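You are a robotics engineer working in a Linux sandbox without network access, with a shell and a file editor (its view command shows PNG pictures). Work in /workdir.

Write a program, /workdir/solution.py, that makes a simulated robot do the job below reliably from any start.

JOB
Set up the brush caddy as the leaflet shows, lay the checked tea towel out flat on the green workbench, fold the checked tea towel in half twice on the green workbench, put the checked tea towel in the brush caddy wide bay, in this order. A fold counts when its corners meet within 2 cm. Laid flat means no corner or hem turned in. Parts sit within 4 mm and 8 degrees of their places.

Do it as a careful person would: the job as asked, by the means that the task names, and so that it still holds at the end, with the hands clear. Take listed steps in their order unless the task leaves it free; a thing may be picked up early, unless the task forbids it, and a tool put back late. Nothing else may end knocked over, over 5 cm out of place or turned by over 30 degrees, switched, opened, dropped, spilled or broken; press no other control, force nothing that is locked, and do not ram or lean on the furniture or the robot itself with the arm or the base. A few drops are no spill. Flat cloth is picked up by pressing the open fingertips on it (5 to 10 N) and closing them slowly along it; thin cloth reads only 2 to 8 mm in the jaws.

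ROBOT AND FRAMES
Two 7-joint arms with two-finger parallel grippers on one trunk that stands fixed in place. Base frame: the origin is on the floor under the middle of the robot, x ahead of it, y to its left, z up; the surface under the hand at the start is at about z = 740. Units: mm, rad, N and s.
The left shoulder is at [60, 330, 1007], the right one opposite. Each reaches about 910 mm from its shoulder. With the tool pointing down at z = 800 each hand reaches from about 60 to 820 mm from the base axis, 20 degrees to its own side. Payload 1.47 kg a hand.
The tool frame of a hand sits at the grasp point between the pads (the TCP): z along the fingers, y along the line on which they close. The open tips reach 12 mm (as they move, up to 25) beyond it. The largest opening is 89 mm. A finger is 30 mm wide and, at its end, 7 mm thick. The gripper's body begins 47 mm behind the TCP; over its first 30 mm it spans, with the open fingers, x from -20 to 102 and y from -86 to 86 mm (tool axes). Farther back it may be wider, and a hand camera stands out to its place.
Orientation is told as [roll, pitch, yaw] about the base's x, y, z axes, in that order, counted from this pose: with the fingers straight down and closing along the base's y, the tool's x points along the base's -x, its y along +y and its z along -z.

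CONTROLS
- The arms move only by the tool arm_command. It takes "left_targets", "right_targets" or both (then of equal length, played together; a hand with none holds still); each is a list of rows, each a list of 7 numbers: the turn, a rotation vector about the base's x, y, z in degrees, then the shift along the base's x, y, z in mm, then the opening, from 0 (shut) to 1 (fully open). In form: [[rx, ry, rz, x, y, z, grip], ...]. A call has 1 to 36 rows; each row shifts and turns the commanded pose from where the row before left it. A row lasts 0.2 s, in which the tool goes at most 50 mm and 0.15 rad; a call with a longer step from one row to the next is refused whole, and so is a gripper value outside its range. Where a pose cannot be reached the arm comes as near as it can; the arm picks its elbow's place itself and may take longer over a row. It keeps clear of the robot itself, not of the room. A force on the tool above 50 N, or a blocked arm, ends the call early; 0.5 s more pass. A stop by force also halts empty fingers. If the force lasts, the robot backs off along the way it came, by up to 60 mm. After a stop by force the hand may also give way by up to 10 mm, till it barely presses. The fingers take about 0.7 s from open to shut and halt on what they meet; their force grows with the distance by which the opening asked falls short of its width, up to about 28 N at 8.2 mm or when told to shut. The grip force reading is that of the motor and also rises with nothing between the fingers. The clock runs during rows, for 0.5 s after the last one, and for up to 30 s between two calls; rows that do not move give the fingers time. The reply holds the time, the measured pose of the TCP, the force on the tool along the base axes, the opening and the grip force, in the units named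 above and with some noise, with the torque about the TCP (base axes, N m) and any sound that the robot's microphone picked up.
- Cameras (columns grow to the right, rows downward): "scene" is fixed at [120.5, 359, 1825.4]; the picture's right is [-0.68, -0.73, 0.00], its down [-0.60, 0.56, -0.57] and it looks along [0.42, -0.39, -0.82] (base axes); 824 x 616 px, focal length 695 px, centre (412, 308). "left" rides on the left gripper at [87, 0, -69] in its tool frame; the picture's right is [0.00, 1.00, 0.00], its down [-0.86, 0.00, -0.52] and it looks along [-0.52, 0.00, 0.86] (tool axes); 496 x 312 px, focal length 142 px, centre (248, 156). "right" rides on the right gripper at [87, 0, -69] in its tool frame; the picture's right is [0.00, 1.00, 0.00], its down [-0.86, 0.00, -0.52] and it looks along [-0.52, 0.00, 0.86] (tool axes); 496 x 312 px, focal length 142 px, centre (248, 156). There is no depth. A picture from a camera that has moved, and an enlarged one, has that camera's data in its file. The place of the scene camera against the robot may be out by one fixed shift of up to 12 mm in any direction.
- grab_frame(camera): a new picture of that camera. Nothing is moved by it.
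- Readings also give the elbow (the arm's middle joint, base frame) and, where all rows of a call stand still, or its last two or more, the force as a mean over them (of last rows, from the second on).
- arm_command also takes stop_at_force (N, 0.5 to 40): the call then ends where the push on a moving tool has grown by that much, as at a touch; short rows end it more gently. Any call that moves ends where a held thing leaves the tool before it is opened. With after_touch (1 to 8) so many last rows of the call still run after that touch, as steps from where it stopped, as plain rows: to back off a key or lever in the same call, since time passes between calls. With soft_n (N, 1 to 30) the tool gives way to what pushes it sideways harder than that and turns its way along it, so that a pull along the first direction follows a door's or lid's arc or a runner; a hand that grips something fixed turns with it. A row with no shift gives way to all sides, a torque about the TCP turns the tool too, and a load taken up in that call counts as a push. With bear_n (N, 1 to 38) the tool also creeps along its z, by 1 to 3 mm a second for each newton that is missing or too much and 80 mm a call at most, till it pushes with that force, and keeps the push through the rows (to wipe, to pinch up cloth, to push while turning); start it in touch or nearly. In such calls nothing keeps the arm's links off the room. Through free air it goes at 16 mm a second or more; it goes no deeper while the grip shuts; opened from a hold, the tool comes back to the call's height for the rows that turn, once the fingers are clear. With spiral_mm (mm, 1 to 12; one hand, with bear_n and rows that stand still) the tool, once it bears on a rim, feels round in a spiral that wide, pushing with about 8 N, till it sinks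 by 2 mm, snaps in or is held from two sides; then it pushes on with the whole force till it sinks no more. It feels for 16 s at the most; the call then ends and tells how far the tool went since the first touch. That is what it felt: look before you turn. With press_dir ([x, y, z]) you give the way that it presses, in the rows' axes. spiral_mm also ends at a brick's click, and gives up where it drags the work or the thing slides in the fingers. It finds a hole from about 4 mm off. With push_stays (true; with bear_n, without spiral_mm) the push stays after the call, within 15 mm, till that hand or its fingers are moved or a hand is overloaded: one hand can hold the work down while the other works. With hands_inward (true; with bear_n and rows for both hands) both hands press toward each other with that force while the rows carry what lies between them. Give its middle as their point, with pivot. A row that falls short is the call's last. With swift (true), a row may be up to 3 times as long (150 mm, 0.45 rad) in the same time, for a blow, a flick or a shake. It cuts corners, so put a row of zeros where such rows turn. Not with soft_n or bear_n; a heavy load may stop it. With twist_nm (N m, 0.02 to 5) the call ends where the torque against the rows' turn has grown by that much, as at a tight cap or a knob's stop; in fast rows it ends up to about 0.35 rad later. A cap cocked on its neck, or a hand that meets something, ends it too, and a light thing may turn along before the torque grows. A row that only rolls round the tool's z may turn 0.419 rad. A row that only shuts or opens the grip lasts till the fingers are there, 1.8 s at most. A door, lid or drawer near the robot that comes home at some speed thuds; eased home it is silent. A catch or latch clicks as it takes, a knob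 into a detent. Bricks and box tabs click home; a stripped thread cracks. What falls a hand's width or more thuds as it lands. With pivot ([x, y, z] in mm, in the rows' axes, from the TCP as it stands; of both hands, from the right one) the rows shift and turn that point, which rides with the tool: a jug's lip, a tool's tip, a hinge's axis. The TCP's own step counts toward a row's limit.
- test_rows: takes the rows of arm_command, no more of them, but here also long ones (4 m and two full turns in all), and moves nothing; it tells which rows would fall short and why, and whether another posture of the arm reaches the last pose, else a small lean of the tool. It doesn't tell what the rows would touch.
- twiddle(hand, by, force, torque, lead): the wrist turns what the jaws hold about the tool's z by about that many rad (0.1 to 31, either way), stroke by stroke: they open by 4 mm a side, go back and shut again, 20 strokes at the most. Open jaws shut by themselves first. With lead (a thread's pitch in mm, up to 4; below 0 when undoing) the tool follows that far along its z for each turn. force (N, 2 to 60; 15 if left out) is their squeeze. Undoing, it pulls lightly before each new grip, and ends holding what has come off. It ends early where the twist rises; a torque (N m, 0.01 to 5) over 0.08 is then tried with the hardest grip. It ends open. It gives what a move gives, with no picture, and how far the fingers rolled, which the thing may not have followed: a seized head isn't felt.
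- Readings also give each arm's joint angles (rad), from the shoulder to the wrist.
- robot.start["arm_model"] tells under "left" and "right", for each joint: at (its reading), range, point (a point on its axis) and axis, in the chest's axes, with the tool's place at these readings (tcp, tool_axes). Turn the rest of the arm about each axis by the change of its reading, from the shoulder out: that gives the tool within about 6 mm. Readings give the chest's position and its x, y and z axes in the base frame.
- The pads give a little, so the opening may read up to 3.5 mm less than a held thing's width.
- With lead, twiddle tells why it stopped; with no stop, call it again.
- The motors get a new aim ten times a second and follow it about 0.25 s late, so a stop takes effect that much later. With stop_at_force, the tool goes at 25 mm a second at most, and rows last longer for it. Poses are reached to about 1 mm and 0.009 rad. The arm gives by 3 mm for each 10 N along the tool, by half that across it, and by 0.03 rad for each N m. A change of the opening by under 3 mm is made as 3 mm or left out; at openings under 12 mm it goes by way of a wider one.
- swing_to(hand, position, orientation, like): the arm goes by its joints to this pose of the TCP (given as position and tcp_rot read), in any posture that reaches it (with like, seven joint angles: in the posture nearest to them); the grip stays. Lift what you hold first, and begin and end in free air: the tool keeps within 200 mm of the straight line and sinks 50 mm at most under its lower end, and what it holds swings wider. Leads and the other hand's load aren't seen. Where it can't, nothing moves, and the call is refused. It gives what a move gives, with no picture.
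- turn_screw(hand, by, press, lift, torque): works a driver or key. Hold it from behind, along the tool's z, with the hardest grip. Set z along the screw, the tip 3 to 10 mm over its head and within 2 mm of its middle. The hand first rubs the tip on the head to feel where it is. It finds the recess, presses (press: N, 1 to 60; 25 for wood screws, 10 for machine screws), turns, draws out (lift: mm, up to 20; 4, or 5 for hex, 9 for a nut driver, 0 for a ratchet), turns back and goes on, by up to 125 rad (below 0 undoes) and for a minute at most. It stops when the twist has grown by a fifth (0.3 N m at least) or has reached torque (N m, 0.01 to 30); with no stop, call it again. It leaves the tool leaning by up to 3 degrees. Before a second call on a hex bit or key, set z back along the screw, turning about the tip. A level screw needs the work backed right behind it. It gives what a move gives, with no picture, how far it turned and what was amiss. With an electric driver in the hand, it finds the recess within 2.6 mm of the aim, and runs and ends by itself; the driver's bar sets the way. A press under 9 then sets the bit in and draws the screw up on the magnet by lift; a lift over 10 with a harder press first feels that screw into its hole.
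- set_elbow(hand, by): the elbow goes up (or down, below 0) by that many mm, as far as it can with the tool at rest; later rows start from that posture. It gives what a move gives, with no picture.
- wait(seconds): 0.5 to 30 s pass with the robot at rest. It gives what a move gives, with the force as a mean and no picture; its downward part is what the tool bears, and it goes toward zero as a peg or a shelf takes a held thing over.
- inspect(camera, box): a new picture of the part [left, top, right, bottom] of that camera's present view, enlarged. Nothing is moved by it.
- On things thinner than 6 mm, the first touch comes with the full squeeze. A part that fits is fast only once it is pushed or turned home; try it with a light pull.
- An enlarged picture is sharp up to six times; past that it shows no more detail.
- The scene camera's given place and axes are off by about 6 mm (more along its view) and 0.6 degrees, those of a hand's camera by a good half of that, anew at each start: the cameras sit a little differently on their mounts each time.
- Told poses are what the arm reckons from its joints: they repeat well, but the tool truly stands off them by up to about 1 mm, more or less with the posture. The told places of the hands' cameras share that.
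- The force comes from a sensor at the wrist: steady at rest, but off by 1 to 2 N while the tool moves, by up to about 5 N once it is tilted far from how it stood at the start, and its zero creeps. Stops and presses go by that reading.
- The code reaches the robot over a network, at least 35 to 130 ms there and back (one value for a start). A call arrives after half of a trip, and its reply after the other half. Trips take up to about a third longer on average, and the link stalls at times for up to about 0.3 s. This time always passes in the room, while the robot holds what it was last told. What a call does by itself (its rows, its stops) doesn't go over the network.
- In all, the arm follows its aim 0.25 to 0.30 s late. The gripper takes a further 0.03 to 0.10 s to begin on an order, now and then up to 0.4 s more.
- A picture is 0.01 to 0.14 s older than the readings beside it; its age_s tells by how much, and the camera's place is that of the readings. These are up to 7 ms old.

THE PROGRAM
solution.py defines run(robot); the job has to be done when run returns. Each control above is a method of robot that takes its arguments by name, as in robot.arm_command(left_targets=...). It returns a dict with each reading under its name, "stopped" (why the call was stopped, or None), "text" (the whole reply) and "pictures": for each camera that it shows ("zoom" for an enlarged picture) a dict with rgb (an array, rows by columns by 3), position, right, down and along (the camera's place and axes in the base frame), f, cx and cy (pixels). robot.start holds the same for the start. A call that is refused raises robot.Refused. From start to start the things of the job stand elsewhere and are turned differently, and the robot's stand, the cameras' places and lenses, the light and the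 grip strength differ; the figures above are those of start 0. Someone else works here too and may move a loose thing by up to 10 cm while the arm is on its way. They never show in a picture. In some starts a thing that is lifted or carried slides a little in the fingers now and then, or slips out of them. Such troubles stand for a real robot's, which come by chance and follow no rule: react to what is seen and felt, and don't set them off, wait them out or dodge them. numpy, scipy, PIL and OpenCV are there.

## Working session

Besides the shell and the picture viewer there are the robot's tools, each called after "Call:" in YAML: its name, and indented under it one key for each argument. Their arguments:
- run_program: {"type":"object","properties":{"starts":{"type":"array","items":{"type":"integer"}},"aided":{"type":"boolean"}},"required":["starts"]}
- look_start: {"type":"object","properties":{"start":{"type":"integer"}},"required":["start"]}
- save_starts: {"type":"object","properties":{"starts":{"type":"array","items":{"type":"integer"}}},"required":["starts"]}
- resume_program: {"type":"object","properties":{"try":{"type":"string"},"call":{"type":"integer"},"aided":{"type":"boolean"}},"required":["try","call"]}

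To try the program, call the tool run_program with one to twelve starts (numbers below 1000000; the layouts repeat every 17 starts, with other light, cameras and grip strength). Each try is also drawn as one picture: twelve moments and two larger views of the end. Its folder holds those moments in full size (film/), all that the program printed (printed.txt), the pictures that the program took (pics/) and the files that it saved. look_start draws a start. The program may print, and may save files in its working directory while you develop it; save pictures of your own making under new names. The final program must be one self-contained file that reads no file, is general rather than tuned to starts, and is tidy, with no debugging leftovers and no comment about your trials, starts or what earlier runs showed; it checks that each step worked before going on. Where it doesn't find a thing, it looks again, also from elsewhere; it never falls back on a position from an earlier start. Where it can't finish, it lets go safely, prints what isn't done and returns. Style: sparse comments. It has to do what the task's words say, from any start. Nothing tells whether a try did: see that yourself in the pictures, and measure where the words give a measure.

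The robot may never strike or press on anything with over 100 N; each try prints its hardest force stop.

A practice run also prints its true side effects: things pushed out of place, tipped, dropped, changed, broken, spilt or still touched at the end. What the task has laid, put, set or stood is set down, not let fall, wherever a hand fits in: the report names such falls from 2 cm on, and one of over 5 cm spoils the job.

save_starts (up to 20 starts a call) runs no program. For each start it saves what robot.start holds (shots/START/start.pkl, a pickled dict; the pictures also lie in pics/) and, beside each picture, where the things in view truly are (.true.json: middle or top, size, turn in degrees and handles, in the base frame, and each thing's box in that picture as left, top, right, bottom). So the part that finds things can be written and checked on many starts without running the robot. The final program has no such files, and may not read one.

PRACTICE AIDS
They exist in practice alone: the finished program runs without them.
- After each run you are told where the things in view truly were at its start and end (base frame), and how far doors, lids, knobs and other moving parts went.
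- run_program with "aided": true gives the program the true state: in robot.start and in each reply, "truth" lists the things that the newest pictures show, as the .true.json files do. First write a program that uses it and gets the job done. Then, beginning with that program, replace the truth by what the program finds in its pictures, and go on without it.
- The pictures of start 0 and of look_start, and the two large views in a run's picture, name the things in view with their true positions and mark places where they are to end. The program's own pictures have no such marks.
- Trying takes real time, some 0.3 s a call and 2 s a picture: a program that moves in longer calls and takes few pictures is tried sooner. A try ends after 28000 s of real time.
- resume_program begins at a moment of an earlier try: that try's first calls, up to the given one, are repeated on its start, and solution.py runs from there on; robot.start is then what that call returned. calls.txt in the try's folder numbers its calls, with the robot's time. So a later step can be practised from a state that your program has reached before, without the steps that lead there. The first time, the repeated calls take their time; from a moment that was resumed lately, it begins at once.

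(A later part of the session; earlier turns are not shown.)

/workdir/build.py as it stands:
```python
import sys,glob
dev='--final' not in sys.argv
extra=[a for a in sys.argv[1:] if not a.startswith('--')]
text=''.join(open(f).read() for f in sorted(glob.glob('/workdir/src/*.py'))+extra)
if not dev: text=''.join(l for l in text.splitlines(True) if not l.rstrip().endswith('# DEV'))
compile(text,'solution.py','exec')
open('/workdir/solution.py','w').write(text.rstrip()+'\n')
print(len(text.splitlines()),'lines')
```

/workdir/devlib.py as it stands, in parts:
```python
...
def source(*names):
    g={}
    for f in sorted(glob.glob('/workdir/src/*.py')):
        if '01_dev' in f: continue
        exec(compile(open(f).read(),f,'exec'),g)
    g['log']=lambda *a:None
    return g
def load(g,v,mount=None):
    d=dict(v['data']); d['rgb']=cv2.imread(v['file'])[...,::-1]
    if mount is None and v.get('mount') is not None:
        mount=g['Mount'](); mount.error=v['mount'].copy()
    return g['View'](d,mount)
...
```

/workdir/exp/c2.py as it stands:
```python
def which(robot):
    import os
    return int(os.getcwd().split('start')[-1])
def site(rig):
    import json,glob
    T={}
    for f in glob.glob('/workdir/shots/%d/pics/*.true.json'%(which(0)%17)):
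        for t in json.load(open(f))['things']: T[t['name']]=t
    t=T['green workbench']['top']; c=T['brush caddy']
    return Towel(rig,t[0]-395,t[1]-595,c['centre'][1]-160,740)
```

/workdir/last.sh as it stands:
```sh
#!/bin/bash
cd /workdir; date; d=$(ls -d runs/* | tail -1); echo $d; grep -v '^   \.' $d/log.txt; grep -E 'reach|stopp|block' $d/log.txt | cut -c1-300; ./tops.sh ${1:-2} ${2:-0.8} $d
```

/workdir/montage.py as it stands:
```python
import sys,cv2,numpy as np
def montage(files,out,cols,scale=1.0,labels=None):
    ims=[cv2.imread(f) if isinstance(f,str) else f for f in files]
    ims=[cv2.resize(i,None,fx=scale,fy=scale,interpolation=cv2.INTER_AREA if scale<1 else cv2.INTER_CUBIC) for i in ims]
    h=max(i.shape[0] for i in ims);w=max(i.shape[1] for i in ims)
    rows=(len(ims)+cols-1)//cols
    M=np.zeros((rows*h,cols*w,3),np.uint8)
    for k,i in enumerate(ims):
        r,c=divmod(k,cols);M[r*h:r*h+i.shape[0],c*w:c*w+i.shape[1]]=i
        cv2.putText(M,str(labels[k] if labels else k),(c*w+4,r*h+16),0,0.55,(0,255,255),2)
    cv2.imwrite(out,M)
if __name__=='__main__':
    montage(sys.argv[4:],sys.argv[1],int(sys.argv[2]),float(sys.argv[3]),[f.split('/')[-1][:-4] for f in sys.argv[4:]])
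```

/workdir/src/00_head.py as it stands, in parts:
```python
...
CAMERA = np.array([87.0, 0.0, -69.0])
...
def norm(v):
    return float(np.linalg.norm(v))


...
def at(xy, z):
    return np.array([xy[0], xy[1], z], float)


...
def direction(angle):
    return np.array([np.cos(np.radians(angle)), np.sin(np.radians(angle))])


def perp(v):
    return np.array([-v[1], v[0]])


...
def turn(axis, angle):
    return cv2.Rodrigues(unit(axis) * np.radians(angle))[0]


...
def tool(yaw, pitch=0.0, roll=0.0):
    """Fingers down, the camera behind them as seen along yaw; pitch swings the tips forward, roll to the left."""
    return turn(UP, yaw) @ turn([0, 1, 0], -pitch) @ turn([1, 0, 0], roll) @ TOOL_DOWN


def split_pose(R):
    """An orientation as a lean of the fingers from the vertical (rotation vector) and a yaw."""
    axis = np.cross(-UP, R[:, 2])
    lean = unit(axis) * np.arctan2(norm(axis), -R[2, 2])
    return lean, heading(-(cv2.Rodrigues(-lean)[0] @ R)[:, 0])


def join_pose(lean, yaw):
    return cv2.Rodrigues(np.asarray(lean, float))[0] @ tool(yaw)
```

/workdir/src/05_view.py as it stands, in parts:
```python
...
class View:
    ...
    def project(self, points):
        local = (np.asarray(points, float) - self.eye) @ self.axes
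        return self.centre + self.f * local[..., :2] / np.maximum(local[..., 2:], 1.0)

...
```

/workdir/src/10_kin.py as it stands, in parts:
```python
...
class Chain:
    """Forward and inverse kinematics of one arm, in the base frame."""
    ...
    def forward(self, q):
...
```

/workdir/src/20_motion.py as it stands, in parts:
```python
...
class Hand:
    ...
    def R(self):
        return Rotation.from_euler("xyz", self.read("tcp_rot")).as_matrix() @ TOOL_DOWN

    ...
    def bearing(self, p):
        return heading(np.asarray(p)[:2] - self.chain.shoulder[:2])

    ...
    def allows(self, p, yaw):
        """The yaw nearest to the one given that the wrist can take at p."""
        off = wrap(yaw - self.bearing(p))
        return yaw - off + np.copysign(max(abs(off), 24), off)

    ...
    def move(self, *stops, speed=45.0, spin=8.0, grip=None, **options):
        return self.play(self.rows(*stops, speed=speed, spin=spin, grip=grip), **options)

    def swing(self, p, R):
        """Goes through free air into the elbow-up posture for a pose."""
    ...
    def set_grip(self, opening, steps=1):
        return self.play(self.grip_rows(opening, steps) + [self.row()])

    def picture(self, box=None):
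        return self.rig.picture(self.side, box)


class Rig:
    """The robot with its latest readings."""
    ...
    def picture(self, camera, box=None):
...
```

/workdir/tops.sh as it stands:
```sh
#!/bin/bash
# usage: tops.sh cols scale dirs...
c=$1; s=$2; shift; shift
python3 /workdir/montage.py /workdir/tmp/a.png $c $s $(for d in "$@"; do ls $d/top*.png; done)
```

View /workdir/tmp/a.png

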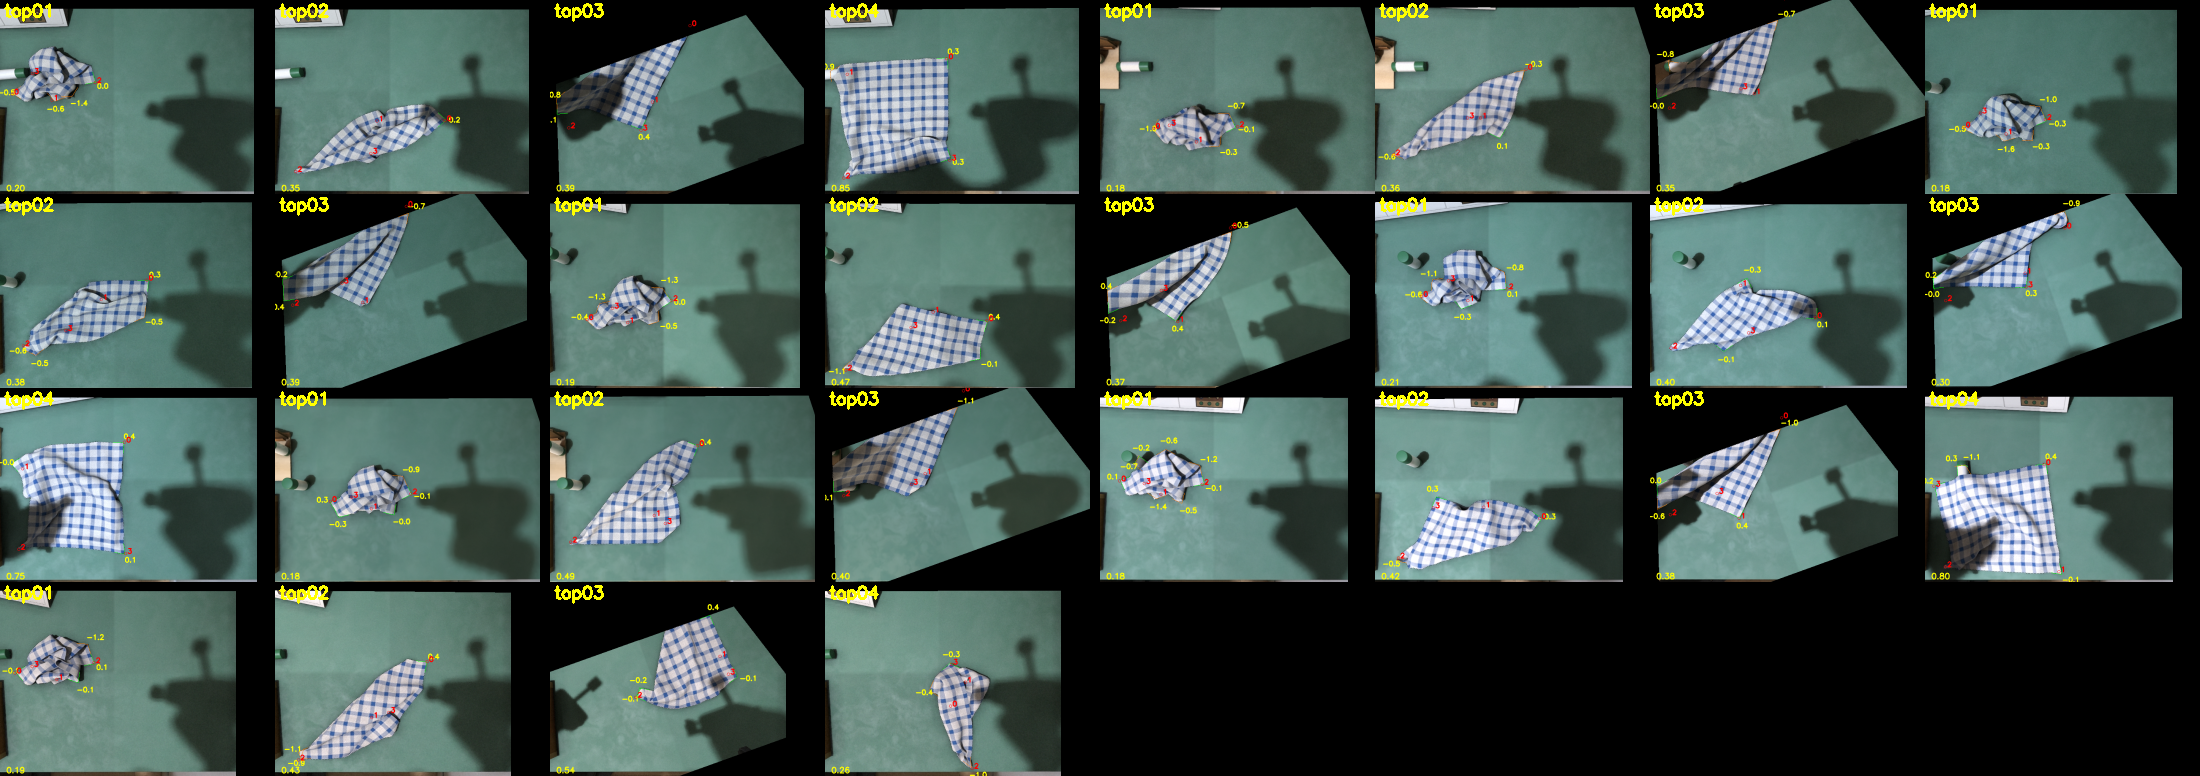

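```bash
cd /workdir; python3 montage.py tmp/a.png 3 0.9 runs/018_start0/top04.png runs/018_start10/top04.png runs/018_start13/top04.png runs/018_start1/top03.png runs/018_start12/top03.png runs/018_start14/film/$(ls runs/018_start14/film | sed -n 5p); grep -E 'PINCH|out of reach' runs/018_start14/log.txt | sed -E 's/ F \[.*(left|right) hand out of reach[^(]*/ \1/' | cut -c1-170; ls runs/018_start14/film; grep -B1 -A1 "Force\|force on\|50" runs/018_start0/log.txt | grep -i "stop" | cut -c1-330 | tail -5
```

```text
PINCH right [598.6, -586.3] -119.23 0 2.4 766.7
PINCH right [577.0, -691.5] 131.27 0 3.3 766.1
   . 50.0 rt132 l 15 [357.7, -371.0, 903.8] y116 left(row 11: the arm would meet the other arm; short by 30.0 mm and 0.035 rad)
PINCH left [349.6, -440.0] 117.31 28 0.0 871.0
   . 56.9 rt174 l 12 [363.4, -381.3, 975.0] y116 left(row 3: the arm would meet the other arm; short by 6.0 mm and 0.0 rad)
   . 56.9 rt174 r 12 [569.5, -680.3, 872.2] y131 left(row 3: the arm would meet the other arm; short by 6.0 mm and 0.0 rad)
   . 65.8 rt210 l 9 [364.3, -380.9, 990.8] y95 left(row 1: the arm would meet the other arm; short by 93.0 mm and 0.0 rad)
   . 65.8 rt210 r 9 [570.9, -772.2, 979.3] y90 left(row 1: the arm would meet the other arm; short by 93.0 mm and 0.0 rad)
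PINCH right [507.4, -601.3] 107.19 0 6.9 768.8
00_0s.png
01_14s.png
02_23s.png
03_38s.png
04_52s.png
05_64s.png
06_72s.png
07_83s.png
08_98s.png
09_113s.png
10_121s.png
11_129s.png
   . 62.3 rt215 r 5 [339.8, -672.2, 1048.5] y90 F [0.3, 2.7, 0.7] g 3.1 28.1 {'stop_at_force': 3} stopped in row 5 (right hand): the force on the tool changed by as much as was asked; the commanded pose now lies on the row's line, as far along as the tool got
   . 81.1 rt306 r 1 [432.7, -440.8, 765.2] y-159 F [0.4, -0.1, 1.8] g 46.3 0.1 {'stop_at_force': 2.5} stopped in row 1 (right hand): the force on the tool changed by as much as was asked; the commanded pose now lies on the row's line, as far along as the tool got
   . 91.0 rt356 r 5 [409.0, -518.8, 1067.0] y-110 F [0.7, 2.0, 0.8] g 2.4 19.5 {'stop_at_force': 3} stopped in row 2 (right hand): the force on the tool changed by as much as was asked; the commanded pose now lies on the row's line, as far along as the tool got
   . 113.7 rt428 r 0 [392.1, -476.9, 773.8] y-126 F [-1.4, 0.0, 3.8] g 34.3 0.3 {'swing': [1.309, 0.66, -1.466, 2.752, 1.881, 0.55, -2.719]} stops so far: 1, the hardest at 50 N | stopped (right hand): the force on the tool passed its limit at 50 N (the readings are from after the stop); the commanded pose is now the measured on
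   . 116.1 rt431 r 9 [393.3, -510.2, 1122.1] y-180 F [0.1, -0.3, 0.3] g 88.8 0.1  stops so far: 1, the hardest at 50 N
```

View /workdir/tmp/a.png

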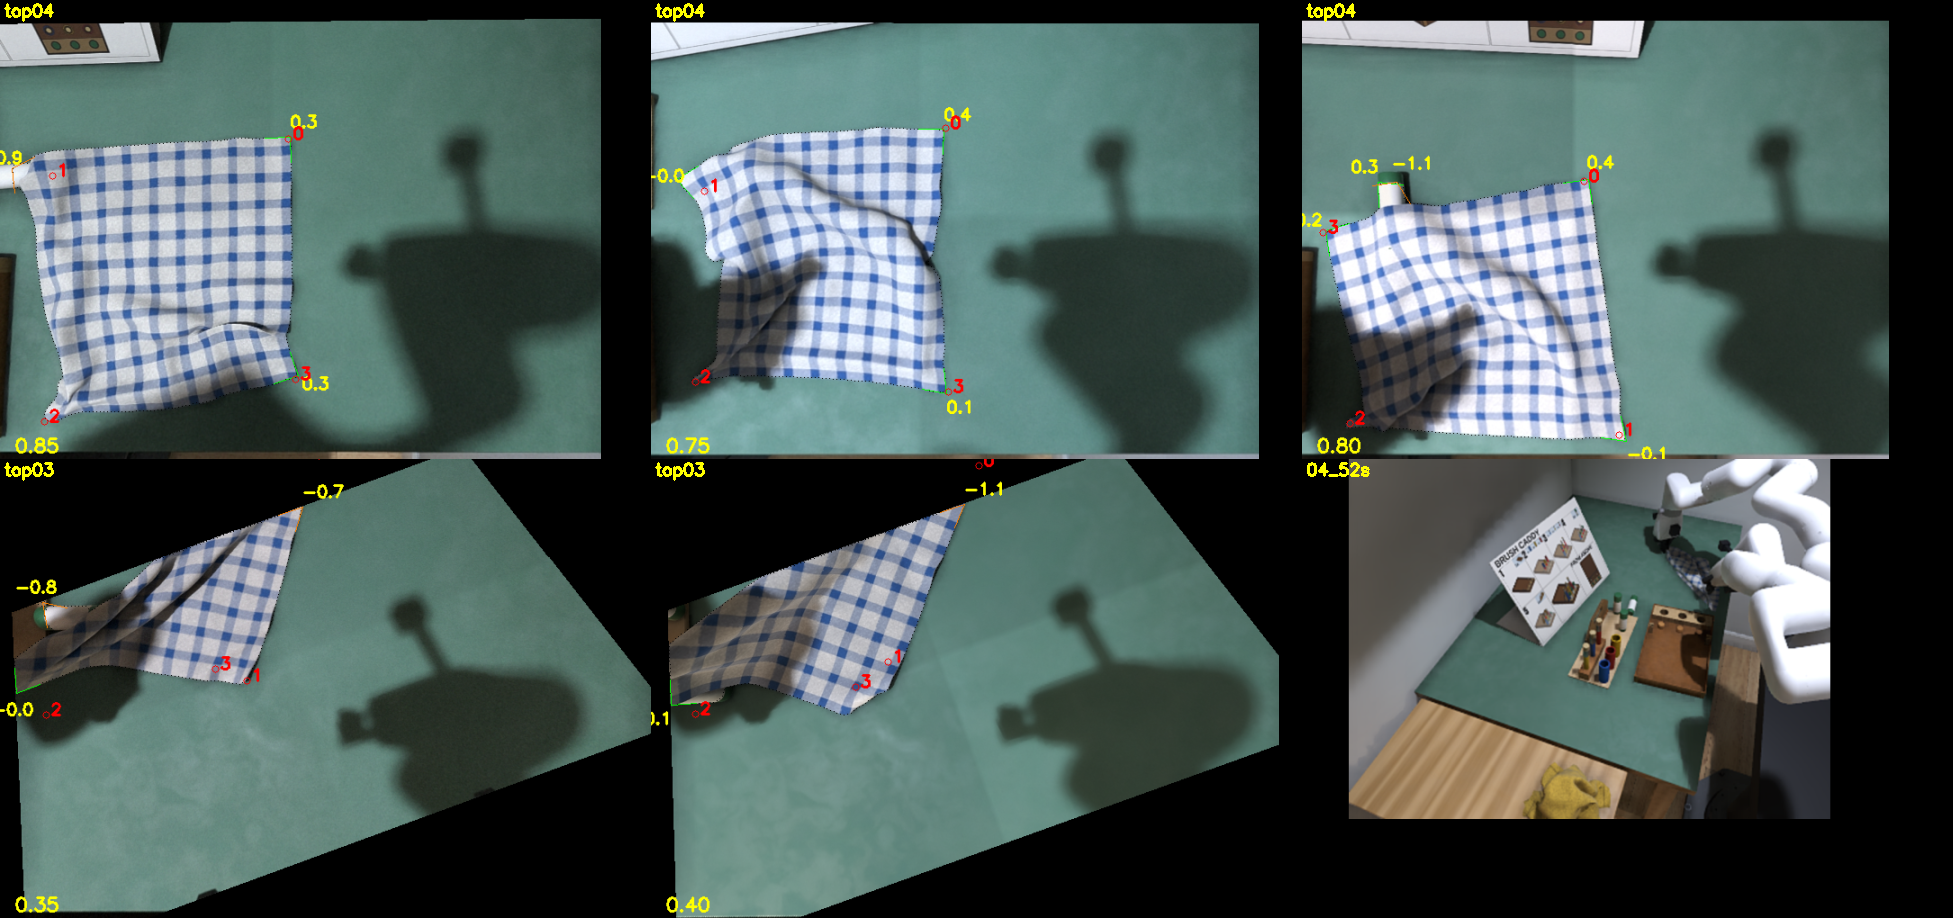

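```bash
cd /workdir; cat > exp/k1.py <<'E'
def run(robot):
    rig=Rig(robot); L,R=rig.left,rig.right
    rng=np.random.default_rng(which(0)); out=[]
    L.move(at(L.p,1150)); R.move(at(R.p,1150))
    def keep(kind):
        t=rig.reply['text']
        out.append((kind,L.q,R.q,'other arm' in t,'body' in t,[l for l in t.split('\n') if 'reach' in l]))
        pickle.dump((out,{k:v for k,v in robot.start.items() if k!='pictures'}),open('k.pkl','wb'))
    for n in range(14):
        L.swing(*L.pose([430,20,1100],110))
        z=rng.uniform(1030,1130)
        if n%2: p=[rng.uniform(300,620),rng.uniform(-760,-560),z]; yaw=rng.choice([90,130,230,250])
        else: p=[rng.uniform(400,600),rng.uniform(-560,-380),z]; yaw=rng.choice([90,180,250,270,60])
        yaw=R.allows(p,yaw)
        if not R.swing(*R.pose(p,yaw)): continue
        for k in range(2):
            if n%2: a=np.array([rng.uniform(400,460),rng.uniform(-430,-330),rng.uniform(1030,1100)]); b=a-[220,0,0]
            else: a=np.array(p)+[rng.uniform(-140,0),300,0]; b=np.array(p)+[rng.uniform(-30,0),30,0]
            yl=rng.choice([95,115,135]) if n%2 else rng.choice([115,180,250,90])
            lean=rng.uniform(0,30)
            def pose(x):
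                P,Q=L.pose(x,yl); l=split_pose(Q)[0]
                return P,join_pose(at(-perp(direction(L.bearing(P))),0)*max(norm(l),np.radians(lean)),yl)
            L.move(pose(a))
            if 'reach' in rig.reply['text']: keep('a'); continue
            Q=L.R
            for s in range(1,12):
                L.move((a+(b-a)*s/11,Q))
                if 'out of reach' in rig.reply['text']: keep('b'); break
            else: keep('free')
            L.move((a,Q))
E
python3 build.py exp/c2.py exp/k1.py
```

```text
693 lines
```

Call:
run_program:
  starts: [14,31,48]

```text
start 14: the program ran to its end; ended at 384 s after 272 calls; force stops 1, the hardest at 63 N; side effects: none; picture: runs/019_start14/film.png
truly, at the start (base frame, mm): brush caddy middle [431.0, -206.0, 760.0], turned -87.0 degrees; caddy handle middle [689.0, -199.0, 791.0], turned -91.0 degrees; red tube middle [603.0, -70.0, 783.0], turned -91.0 degrees; red stencil brush middle [656.0, -121.0, 811.0], turned -91.0 degrees; paste stick middle [651.0, -292.0, 787.0], turned -180.0 degrees; yellow tube middle [602.0, -120.0, 783.0], turned -91.0 degrees; yellow stencil brush middle [658.0, -21.0, 811.0], turned -91.0 degrees; paste stick middle [610.0, -225.0, 787.0], turned -91.0 degrees; blue tube middle [604.0, -20.0, 783.0], turned -91.0 degrees; blue stencil brush middle [657.0, -71.0, 811.0], turned -91.0 degrees; paste stick middle [610.0, -337.0, 752.0], turned -175.0 degrees; checked tea towel middle [594.0, -505.0, 760.0], its own corners [[564.0, -395.0, 741.0], [547.0, -505.0, 741.0], [591.0, -603.0, 741.0], [581.0, -440.0, 764.0]], 19% lying open; green workbench top [698.0, -398.0, 740.0], turned -90.0 degrees; brush caddy wide bay top [428.0, -151.0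, 748.0], turned -87.0 degrees; small yellow t-shirt middle [569.0, 337.0, 772.0], its own corners (two of the hem, then the upper outer ends) [[478.0, 307.0, 746.0], [565.0, 299.0, 742.0], [643.0, 266.0, 743.0], [537.0, 432.0, 741.0]], the middle of its top edge [658.0, 383.0, 747.0], 23% lying open; brush board middle [642.0, -146.0, 758.0], turned -91.0 degrees
truly, at the end (base frame, mm): brush caddy middle [431.0, -206.0, 760.0], turned -87.0 degrees; caddy handle middle [689.0, -199.0, 791.0], turned -91.0 degrees; red tube middle [603.0, -70.0, 783.0], turned -91.0 degrees; red stencil brush middle [656.0, -121.0, 811.0], turned -91.0 degrees; paste stick middle [651.0, -292.0, 787.0], turned -180.0 degrees; yellow tube middle [602.0, -120.0, 783.0], turned -91.0 degrees; yellow stencil brush middle [658.0, -21.0, 811.0], turned -91.0 degrees; paste stick middle [610.0, -225.0, 787.0], turned -91.0 degrees; blue tube middle [604.0, -20.0, 783.0], turned -91.0 degrees; blue stencil brush middle [657.0, -71.0, 811.0], turned -91.0 degrees; paste stick middle [610.0, -337.0, 752.0], turned -175.0 degrees; checked tea towel middle [594.0, -505.0, 760.0], its own corners [[564.0, -395.0, 741.0], [547.0, -505.0, 741.0], [591.0, -603.0, 741.0], [581.0, -440.0, 764.0]], 19% lying open; green workbench top [698.0, -398.0, 740.0], turned -90.0 degrees; brush caddy wide bay top [428.0, -151.0, 748.0], turned -87.0 degrees

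start 31: the program ran to its end; ended at 399 s after 284 calls; force stops 2, the hardest at 66 N; side effects: none; picture: runs/019_start31/film.png
truly, at the start (base frame, mm): brush caddy middle [431.0, -206.0, 760.0], turned -87.0 degrees; caddy handle middle [689.0, -199.0, 791.0], turned -91.0 degrees; red tube middle [603.0, -70.0, 783.0], turned -91.0 degrees; red stencil brush middle [656.0, -121.0, 811.0], turned -91.0 degrees; paste stick middle [651.0, -292.0, 787.0], turned -180.0 degrees; yellow tube middle [602.0, -120.0, 783.0], turned -91.0 degrees; yellow stencil brush middle [658.0, -21.0, 811.0], turned -91.0 degrees; paste stick middle [610.0, -225.0, 787.0], turned -91.0 degrees; blue tube middle [604.0, -20.0, 783.0], turned -91.0 degrees; blue stencil brush middle [657.0, -71.0, 811.0], turned -91.0 degrees; paste stick middle [610.0, -337.0, 752.0], turned -175.0 degrees; checked tea towel middle [594.0, -505.0, 760.0], its own corners [[564.0, -395.0, 741.0], [547.0, -505.0, 741.0], [591.0, -603.0, 741.0], [581.0, -440.0, 764.0]], 19% lying open; green workbench top [698.0, -398.0, 740.0], turned -90.0 degrees; brush caddy wide bay top [428.0, -151.0, 748.0], turned -87.0 degrees; brush board middle [642.0, -146.0, 758.0], turned -91.0 degrees; small yellow t-shirt middle [569.0, 337.0, 772.0], its own corners (two of the hem, then the upper outer ends) [[478.0, 307.0, 746.0], [565.0, 299.0, 742.0], [643.0, 266.0, 743.0], [537.0, 432.0, 741.0]], the middle of its top edge [658.0, 383.0, 747.0], 23% lying open
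truly, at the end (base frame, mm): brush caddy middle [431.0, -206.0, 760.0], turned -87.0 degrees; caddy handle middle [689.0, -199.0, 791.0], turned -91.0 degrees; red tube middle [603.0, -70.0, 783.0], turned -91.0 degrees; red stencil brush middle [656.0, -121.0, 811.0], turned -91.0 degrees; paste stick middle [651.0, -292.0, 787.0], turned -180.0 degrees; yellow tube middle [602.0, -120.0, 783.0], turned -91.0 degrees; yellow stencil brush middle [658.0, -21.0, 811.0], turned -91.0 degrees; paste stick middle [610.0, -225.0, 787.0], turned -91.0 degrees; blue tube middle [604.0, -20.0, 783.0], turned -91.0 degrees; blue stencil brush middle [657.0, -71.0, 811.0], turned -91.0 degrees; paste stick middle [610.0, -337.0, 752.0], turned -175.0 degrees; checked tea towel middle [594.0, -505.0, 760.0], its own corners [[564.0, -395.0, 741.0], [547.0, -505.0, 741.0], [591.0, -603.0, 741.0], [581.0, -440.0, 764.0]], 19% lying open; green workbench top [698.0, -398.0, 740.0], turned -90.0 degrees; brush caddy wide bay top [428.0, -151.0, 748.0], turned -87.0 degrees

start 48: the program ran to its end; ended at 402 s after 277 calls; force stops 0; side effects: none; picture: runs/019_start48/film.png
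truly, at the start (base frame, mm): brush caddy middle [431.0, -206.0, 760.0], turned -87.0 degrees; caddy handle middle [689.0, -199.0, 791.0], turned -91.0 degrees; red tube middle [603.0, -70.0, 783.0], turned -91.0 degrees; red stencil brush middle [656.0, -121.0, 811.0], turned -91.0 degrees; paste stick middle [651.0, -292.0, 787.0], turned -180.0 degrees; yellow tube middle [602.0, -120.0, 783.0], turned -91.0 degrees; yellow stencil brush middle [658.0, -21.0, 811.0], turned -91.0 degrees; paste stick middle [610.0, -225.0, 787.0], turned -91.0 degrees; blue tube middle [604.0, -20.0, 783.0], turned -91.0 degrees; blue stencil brush middle [657.0, -71.0, 811.0], turned -91.0 degrees; paste stick middle [610.0, -337.0, 752.0], turned -175.0 degrees; checked tea towel middle [594.0, -505.0, 760.0], its own corners [[564.0, -395.0, 741.0], [547.0, -505.0, 741.0], [591.0, -603.0, 741.0], [581.0, -440.0, 764.0]], 19% lying open; green workbench top [698.0, -398.0, 740.0], turned -90.0 degrees; brush caddy wide bay top [428.0, -151.0, 748.0], turned -87.0 degrees; small yellow t-shirt middle [569.0, 337.0, 772.0], its own corners (two of the hem, then the upper outer ends) [[478.0, 307.0, 746.0], [565.0, 299.0, 742.0], [643.0, 266.0, 743.0], [537.0, 432.0, 741.0]], the middle of its top edge [658.0, 383.0, 747.0], 23% lying open; brush board middle [642.0, -146.0, 758.0], turned -91.0 degrees
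truly, at the end (base frame, mm): brush caddy middle [431.0, -206.0, 760.0], turned -87.0 degrees; caddy handle middle [689.0, -199.0, 791.0], turned -91.0 degrees; red tube middle [603.0, -70.0, 783.0], turned -91.0 degrees; red stencil brush middle [656.0, -121.0, 811.0], turned -91.0 degrees; paste stick middle [651.0, -292.0, 787.0], turned -180.0 degrees; yellow tube middle [602.0, -120.0, 783.0], turned -91.0 degrees; yellow stencil brush middle [658.0, -21.0, 811.0], turned -91.0 degrees; paste stick middle [610.0, -225.0, 787.0], turned -91.0 degrees; blue tube middle [604.0, -20.0, 783.0], turned -91.0 degrees; blue stencil brush middle [657.0, -71.0, 811.0], turned -91.0 degrees; paste stick middle [610.0, -337.0, 752.0], turned -175.0 degrees; checked tea towel middle [594.0, -505.0, 760.0], its own corners [[564.0, -395.0, 741.0], [547.0, -505.0, 741.0], [591.0, -603.0, 741.0], [581.0, -440.0, 764.0]], 19% lying open; green workbench top [698.0, -398.0, 740.0], turned -90.0 degrees; brush caddy wide bay top [428.0, -151.0, 748.0], turned -87.0 degrees
```

```bash
cd /workdir; grep -h -B2 "passed its limit" runs/019_*/log.txt | cut -c1-260; cat > tmp/kk.py <<'E'
import pickle,glob,numpy as np,devlib
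g=devlib.source(); Chain=g['Chain']
S=[]
for f in sorted(glob.glob('runs/019_*/k.pkl')):
    out,start=pickle.load(open(f,'rb')); CL,CR=Chain(start,'left'),Chain(start,'right')
    for k,ql,qr,other,body,t in out:
        S.append((k,CL.forward(ql),CR.forward(qr),other,body,t,ql,qr))
print(CL.points.round(), CL.tcp.round())
def segs(F):
    p,R,P,A=F
    return {'up':(P[1],P[3]),'fore':(P[3],P[5]),'wr':(P[5],P[6]),'gr':(P[6],p-47*R[:,2]),'fi':(p-47*R[:,2],p),'cam':(p+R@[87,0,-69],p+R@[87,0,-110]),'col':(P[0]-[0,0,300],P[1])}
def dist(a,b):
    s=np.linspace(0,1,15)[:,None]
    return np.linalg.norm((a[0]+s*(a[1]-a[0]))[:,None]-(b[0]+s*(b[1]-b[0]))[None],axis=-1).min()
for k,L,R,other,body,t,ql,qr in S:
    if not other: continue
    d=sorted((dist(a,b),i,j) for i,a in segs(L).items() for j,b in segs(R).items())
    print(k,L[0].round().astype(int),R[0].round().astype(int),'y',round(g['split_pose'](L[1])[1]),round(g['split_pose'](R[1])[1]),'j3 %.1f %.1f'%(ql[2],qr[2]),[(round(a),i,j) for a,i,j in d[:3]])
E
PYTHONPATH=. python3 tmp/kk.py | cut -c1-170
```

```text
   . 163.7 rt157 l 1 [377.0, -287.5, 1045.2] y115 F [-3.2, 6.3, -0.4] g 88.8 0.1  
   . 164.6 rt158 l 1 [389.1, -311.4, 1055.9] y114 F [-18.3, 32.8, -12.1] g 88.8 0.1  
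   . 165.4 rt159 l 1 [393.1, -320.6, 1061.7] y114 F [-5.4, 0.4, -3.0] g 88.8 0.1  left hand out of reach, approached as far as the arm can: row 1 (row 1: the arm is stretched; short by 7.0 mm and 0.017 rad) | stops so far: 1, the hardest at 63 N | stopped in r
--
   . 339.5 rt294 l 1 [380.4, -291.4, 1064.9] y90 F [-0.2, 0.3, -0.3] g 88.8 0.0  
   . 340.3 rt295 l 1 [385.1, -313.4, 1066.6] y91 F [-5.7, 16.2, 1.6] g 88.8 0.1  
   . 341.3 rt296 l 1 [388.4, -335.3, 1065.7] y90 F [-0.2, -0.2, -1.4] g 88.8 0.0  stops so far: 1, the hardest at 66 N | stopped in row 1 (left hand): the force on the tool passed its limit at 66 N (the readings are from after the stop) (hand on the other arm)
   . 342.4 rt297 l 1 [398.6, -364.2, 1083.1] y89 F [-1.5, 5.1, 0.9] g 88.8 0.1  left hand out of reach, approached as far as the arm can: row 1 (row 1: the arm is stretched; short by 8.0 mm and 0.017 rad) | stops so far: 2, the hardest at 66 N | stopped in rowTraceback (most recent call last):
  File "/workdir/tmp/kk.py", line 1, in <module>
    import pickle,glob,numpy as np,devlib
  File "/workdir/devlib.py", line 13, in <module>
    import numpy as np,cv2
ModuleNotFoundError: No module named 'cv2'
```

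```bash
cd /workdir; sed -i '1i import sys; sys.path.insert(0,"/workdir")' tmp/kk.py; python3 tmp/kk.py | cut -c1-170; grep -h "passed its limit" runs/019_*/log.txt | cut -c200-600
```

```text
[[  60.  330. 1007.]
 [  60.  330. 1007.]
 [  40.  340. 1299.]
 [  85.  314. 1303.]
 [ 387.  136. 1278.]
 [ 387.  136. 1278.]
 [ 453.   97. 1181.]] [ 453.   97. 1032.]
b [ 255 -379 1046] [ 508 -613 1037] y 135 -130 j3 0.0 -0.0 [(117, 'gr', 'up'), (117, 'wr', 'up'), (128, 'cam', 'fore')]
b [ 262 -383 1092] [ 508 -613 1036] y 115 -130 j3 0.1 -0.0 [(78, 'cam', 'fore'), (117, 'gr', 'up'), (117, 'wr', 'up')]
b [ 230 -348 1082] [ 410 -609 1122] y 95 -110 j3 0.2 -0.1 [(123, 'cam', 'fore'), (138, 'gr', 'up'), (138, 'wr', 'up')]
b [ 230 -348 1077] [ 410 -609 1122] y 95 -110 j3 0.2 -0.1 [(127, 'cam', 'fore'), (138, 'gr', 'up'), (138, 'wr', 'up')]
b [ 349 -372 1099] [ 604 -695 1051] y 115 -110 j3 0.1 0.0 [(110, 'cam', 'fore'), (124, 'cam', 'up'), (150, 'gr', 'up')]
b [ 363 -409 1087] [ 604 -695 1051] y 135 -110 j3 -0.0 0.0 [(126, 'cam', 'fore'), (142, 'gr', 'up'), (144, 'gr', 'fore')]
b [ 393 -321 1062] [ 417 -409 1052] y 114 178 j3 0.3 -0.1 [(62, 'cam', 'gr'), (79, 'cam', 'wr'), (81, 'cam', 'fi')]
b [ 237 -390 1080] [ 374 -697 1038] y 95 -130 j3 0.2 -0.2 [(101, 'cam', 'fore'), (123, 'gr', 'up'), (123, 'wr', 'up')]
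b [ 246 -390 1032] [ 374 -697 1037] y 136 -130 j3 0.0 -0.2 [(133, 'gr', 'up'), (133, 'wr', 'up'), (166, 'fi', 'up')]
b [ 334 -377 1057] [ 617 -633 1038] y 135 90 j3 0.1 0.0 [(112, 'cam', 'fore'), (132, 'gr', 'up'), (134, 'cam', 'up')]
b [ 364 -420 1096] [ 617 -633 1038] y 95 90 j3 0.1 0.0 [(46, 'cam', 'fore'), (83, 'cam', 'up'), (122, 'gr', 'fore')]
b [ 267 -413 1034] [ 302 -711 1107] y 95 130 j3 -0.0 -0.1 [(154, 'wr', 'up'), (155, 'gr', 'up'), (179, 'cam', 'up')]
b [ 242 -379 1092] [ 302 -711 1107] y 95 130 j3 0.1 -0.1 [(132, 'cam', 'fore'), (141, 'gr', 'up'), (141, 'wr', 'up')]
b [ 240 -390 1046] [ 495 -586 1064] y 95 -110 j3 0.3 0.1 [(112, 'gr', 'up'), (112, 'wr', 'up'), (118, 'cam', 'fore')]
b [ 238 -330 1095] [ 495 -586 1064] y 115 -110 j3 0.3 0.1 [(99, 'cam', 'fore'), (131, 'gr', 'up'), (132, 'wr', 'up')]
b [ 333 -419 1050] [ 526 -718 1128] y 95 130 j3 0.1 -0.0 [(86, 'cam', 'fore'), (86, 'cam', 'up'), (141, 'gr', 'up')]
b [ 314 -339 1066] [ 526 -718 1129] y 95 130 j3 0.1 -0.0 [(111, 'cam', 'up'), (113, 'cam', 'fore'), (168, 'gr', 'up')]
b [ 249 -369 1072] [ 501 -613 1075] y 115 130 j3 0.1 -0.1 [(101, 'cam', 'fore'), (113, 'gr', 'up'), (113, 'wr', 'up')]
b [ 272 -425 1096] [ 501 -613 1075] y 95 130 j3 0.1 -0.1 [(68, 'cam', 'fore'), (110, 'gr', 'up'), (110, 'wr', 'up')]
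b [ 263 -340 1088] [ 502 -587 1073] y 95 130 j3 0.2 -0.1 [(93, 'cam', 'fore'), (117, 'cam', 'up'), (138, 'gr', 'up')]
b [ 240 -361 1053] [ 502 -587 1073] y 115 130 j3 0.0 -0.1 [(113, 'gr', 'up'), (113, 'wr', 'up'), (118, 'cam', 'fore')]
b [ 252 -423 1073] [ 467 -586 1062] y 115 -130 j3 -0.1 -0.1 [(96, 'cam', 'fore'), (117, 'wr', 'up'), (117, 'gr', 'up')]
b [ 238 -340 1047] [ 467 -586 1062] y 135 -130 j3 0.0 -0.1 [(133, 'gr', 'up'), (133, 'wr', 'up'), (153, 'cam', 'fore')]
b [ 291 -340 1049] [ 493 -712 1093] y 114 130 j3 0.1 -0.0 [(147, 'cam', 'up'), (149, 'cam', 'fore'), (163, 'gr', 'up')]
b [ 256 -346 1077] [ 493 -712 1093] y 135 130 j3 0.0 -0.0 [(132, 'gr', 'up'), (136, 'fi', 'up'), (139, 'cam', 'up')]
b [ 399 -364 1083] [ 413 -443 1075] y 89 175 j3 0.2 -0.1 [(56, 'cam', 'gr'), (75, 'cam', 'wr'), (75, 'cam', 'fi')]
b [ 214 -367 1059] [ 424 -602 1078] y 115 90 j3 0.2 -0.1 [(114, 'gr', 'up'), (114, 'wr', 'up'), (125, 'cam', 'fore')]
b [ 253 -395 1077] [ 453 -685 1039] y 135 90 j3 0.0 -0.0 [(117, 'gr', 'up'), (117, 'wr', 'up'), (127, 'cam', 'fore')]
b [ 265 -428 1084] [ 453 -685 1038] y 135 90 j3 -0.0 -0.0 [(116, 'gr', 'up'), (116, 'wr', 'up'), (119, 'cam', 'fore')]
b [ 329 -421 1070] [ 590 -584 1116] y 115 130 j3 0.0 -0.0 [(73, 'cam', 'fore'), (105, 'cam', 'up'), (111, 'gr', 'up')]
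b [ 307 -396 1035] [ 590 -584 1116] y 115 130 j3 0.1 -0.0 [(98, 'cam', 'fore'), (110, 'cam', 'up'), (112, 'gr', 'up')]
b [ 240 -361 1069] [ 387 -678 1043] y 95 -110 j3 0.2 -0.2 [(119, 'cam', 'fore'), (133, 'cam', 'up'), (135, 'gr', 'up')]
b [ 227 -364 1071] [ 387 -678 1043] y 95 -110 j3 0.2 -0.2 [(111, 'cam', 'fore'), (125, 'gr', 'up'), (125, 'wr', 'up')]
b [ 254 -426 1053] [ 405 -682 1081] y 135 130 j3 0.0 -0.2 [(121, 'gr', 'up'), (121, 'wr', 'up'), (155, 'cam', 'fore')]
b [ 238 -385 1077] [ 405 -682 1081] y 115 130 j3 0.2 -0.2 [(119, 'gr', 'up'), (119, 'wr', 'up'), (121, 'cam', 'fore')]
b [ 231 -349 1090] [ 309 -676 1108] y 135 -110 j3 0.0 -0.1 [(146, 'gr', 'up'), (146, 'wr', 'up'), (160, 'fi', 'up')]
b [ 226 -355 1051] [ 309 -676 1108] y 115 -110 j3 0.1 -0.1 [(142, 'gr', 'up'), (142, 'wr', 'up'), (157, 'fi', 'up')]
b [ 275 -419 1052] [ 504 -714 1084] y 115 -110 j3 -0.1 -0.0 [(98, 'cam', 'up'), (100, 'cam', 'fore'), (110, 'gr', 'up')]
b [ 300 -417 1075] [ 504 -714 1084] y 135 -110 j3 -0.0 -0.0 [(130, 'gr', 'up'), (131, 'wr', 'up'), (133, 'cam', 'fore')]
b [ 268 -362 1094] [ 496 -699 1097] y 135 130 j3 0.0 -0.0 [(131, 'gr', 'up'), (134, 'cam', 'fore'), (136, 'fi', 'up')]
b [ 291 -407 1094] [ 497 -699 1098] y 115 130 j3 0.0 -0.0 [(100, 'cam', 'fore'), (110, 'cam', 'up'), (127, 'gr', 'up')]
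17 rad) | stops so far: 1, the hardest at 63 N | stopped in row 1 (left hand): the force on the tool passed its limit at 63 N (the readings are from after the stop) (hand on the other
the readings are from after the stop) (hand on the other arm); the commanded pose is now the measured one
 rad) | stops so far: 2, the hardest at 66 N | stopped in row 1 (left hand): the force on the tool passed its limit at 57 N (the readings are from after the stop) (hand on the other
```

```bash
cd /workdir; cat > exp/k2.py <<'E'
def run(robot):
    rig=Rig(robot); L,R=rig.left,rig.right
    P=np.array([470.,120,1030])
    L.move((P,tool(180)))
    # right camera looks along +y at the left hand
    Q=tool(90,120-90+31) 
    Q=tool(90,59)
    eye=P+[0,-380,70]
    Q=turn([1,0,0],0)@Q
    best=None
    for pitch in range(40,130,2):
        Q=tool(90,pitch); a=Q@np.array([-0.52,0,0.86])
        # keep the target in the clear upper half of the picture
        e=abs(np.degrees(np.arcsin(a[2]))+12)
        if best is None or e<best[0]: best=e,Q
    Q=best[1]
    R.move(at(R.p+[0,-100,0],1100)); R.swing(eye-Q@CAMERA,Q)
    for yaw in (180,90):
        L.move((P,tool(yaw)))
        for g in (88.8,46,0):
            L.set_grip(g)
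            v=R.picture([178,60,318,190])
            n=np.array([0,1.,0])
            xs,zs=np.meshgrid(np.arange(-130,130,0.5),np.arange(260,-40,-0.5))
            uv=v.project(np.stack([P[0]+xs,P[1]+0*xs,P[2]+zs],-1)).astype(np.float32)
            im=cv2.remap(v.rgb,uv[...,0],uv[...,1],cv2.INTER_LINEAR)[...,::-1].copy()
            for k in range(-120,121,20): cv2.line(im,(260+2*k,0),(260+2*k,600),(0,255,255) if k==0 else (90,200,90),1) if k%40==0 else None
            for k in range(0,261,40): cv2.line(im,(0,520-2*k),(520,520-2*k),(0,255,255) if k==0 else (90,200,90),1)
            cv2.imwrite('top%d_%02d.png'%(yaw//90,g),im)
E
python3 build.py exp/c2.py exp/k2.py
```

```text
691 lines
```

Call:
run_program:
  starts: [12]
  aided: true

```text
start 12: the program ran to its end; ended at 24 s after 17 calls; force stops 0; side effects: none; picture: runs/020_start12/film.png
truly, at the start (base frame, mm): brush caddy middle [326.0, 20.0, 760.0], turned -90.0 degrees; caddy handle middle [574.0, -73.0, 791.0], turned -89.0 degrees; red tube middle [522.0, -38.0, 783.0], turned 165.0 degrees; red stencil brush middle [539.0, 3.0, 811.0], turned -89.0 degrees; paste stick middle [516.0, -97.0, 787.0], turned 75.0 degrees; yellow tube middle [577.0, 118.0, 783.0], turned 94.0 degrees; yellow stencil brush middle [538.0, 103.0, 811.0], turned -89.0 degrees; paste stick middle [539.0, -162.0, 787.0], turned 27.0 degrees; blue tube middle [514.0, 183.0, 754.0], turned 177.0 degrees; blue stencil brush middle [538.0, 53.0, 811.0], turned -89.0 degrees; paste stick middle [450.0, -208.0, 781.0], turned -74.0 degrees; checked tea towel middle [430.0, -387.0, 764.0], its own corners [[405.0, -275.0, 741.0], [386.0, -383.0, 741.0], [425.0, -487.0, 741.0], [416.0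, -331.0, 779.0]], 18% lying open; green workbench top [598.0, -248.0, 740.0], turned -90.0 degrees; brush caddy wide bay top [326.0, 75.0, 748.0], turned -90.0 degrees; small yellow t-shirt middle [469.0, 487.0, 772.0], its own corners (two of the hem, then the upper outer ends) [[378.0, 457.0, 746.0], [465.0, 448.0, 742.0], [544.0, 416.0, 743.0], [437.0, 582.0, 741.0]], the middle of its top edge [558.0, 533.0, 747.0], 23% lying open; brush board middle [525.0, -22.0, 758.0], turned -89.0 degrees
truly, at the end (base frame, mm): brush caddy middle [326.0, 20.0, 760.0], turned -90.0 degrees; caddy handle middle [574.0, -73.0, 791.0], turned -89.0 degrees; red tube middle [522.0, -38.0, 783.0], turned 165.0 degrees; red stencil brush middle [539.0, 3.0, 811.0], turned -89.0 degrees; paste stick middle [516.0, -97.0, 787.0], turned 75.0 degrees; yellow tube middle [577.0, 118.0, 783.0], turned 94.0 degrees; yellow stencil brush middle [538.0, 103.0, 811.0], turned -89.0 degrees; paste stick middle [539.0, -162.0, 787.0], turned 27.0 degrees; blue tube middle [514.0, 183.0, 754.0], turned 177.0 degrees; blue stencil brush middle [538.0, 53.0, 811.0], turned -89.0 degrees; paste stick middle [450.0, -208.0, 781.0], turned -74.0 degrees; checked tea towel middle [430.0, -387.0, 764.0], its own corners [[405.0, -275.0, 741.0], [386.0, -383.0, 741.0], [425.0, -487.0, 741.0], [416.0, -331.0, 779.0]], 18% lying open; green workbench top [598.0, -248.0, 740.0], turned -90.0 degrees; brush caddy wide bay top [326.0, 75.0, 748.0], turned -90.0 degrees; brush board middle [525.0, -22.0, 758.0], turned -89.0 degrees; caddy leaflet middle [782.0, -228.0, 873.0], turned -91.0 degrees
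```

```bash
cd /workdir; ./last.sh 3 0.9; cut -c1-200 runs/020*/log.txt | head -5
```

```text
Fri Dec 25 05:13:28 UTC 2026
runs/020_start12
   . 5.2 rt3 l 23 [470.8, 120.3, 1029.3] y-180 F [-0.1, 0.5, 0.1] g 88.7 0.0  
   . 6.4 rt4 r 3 [378.0, -198.2, 1099.6] y0 F [0.2, 0.2, 0.0] g 88.7 0.0  
   . 11.7 rt8 r 0 [470.5, -150.1, 1115.0] y90 F [0.2, 0.3, 0.4] g 88.7 0.0 {'swing': [0.183, -0.232, -0.129, 2.051, 0.791, 1.351, 1.435]} 
   . 12.5 rt8 l 1 [469.8, 119.9, 1030.2] y-180 F [0.2, 0.3, 0.3] g 88.7 0.1  
   . 13.5 rt9 l 2 [470.1, 120.3, 1030.1] y-180 F [0.2, -0.1, 0.1] g 88.7 0.0  
```

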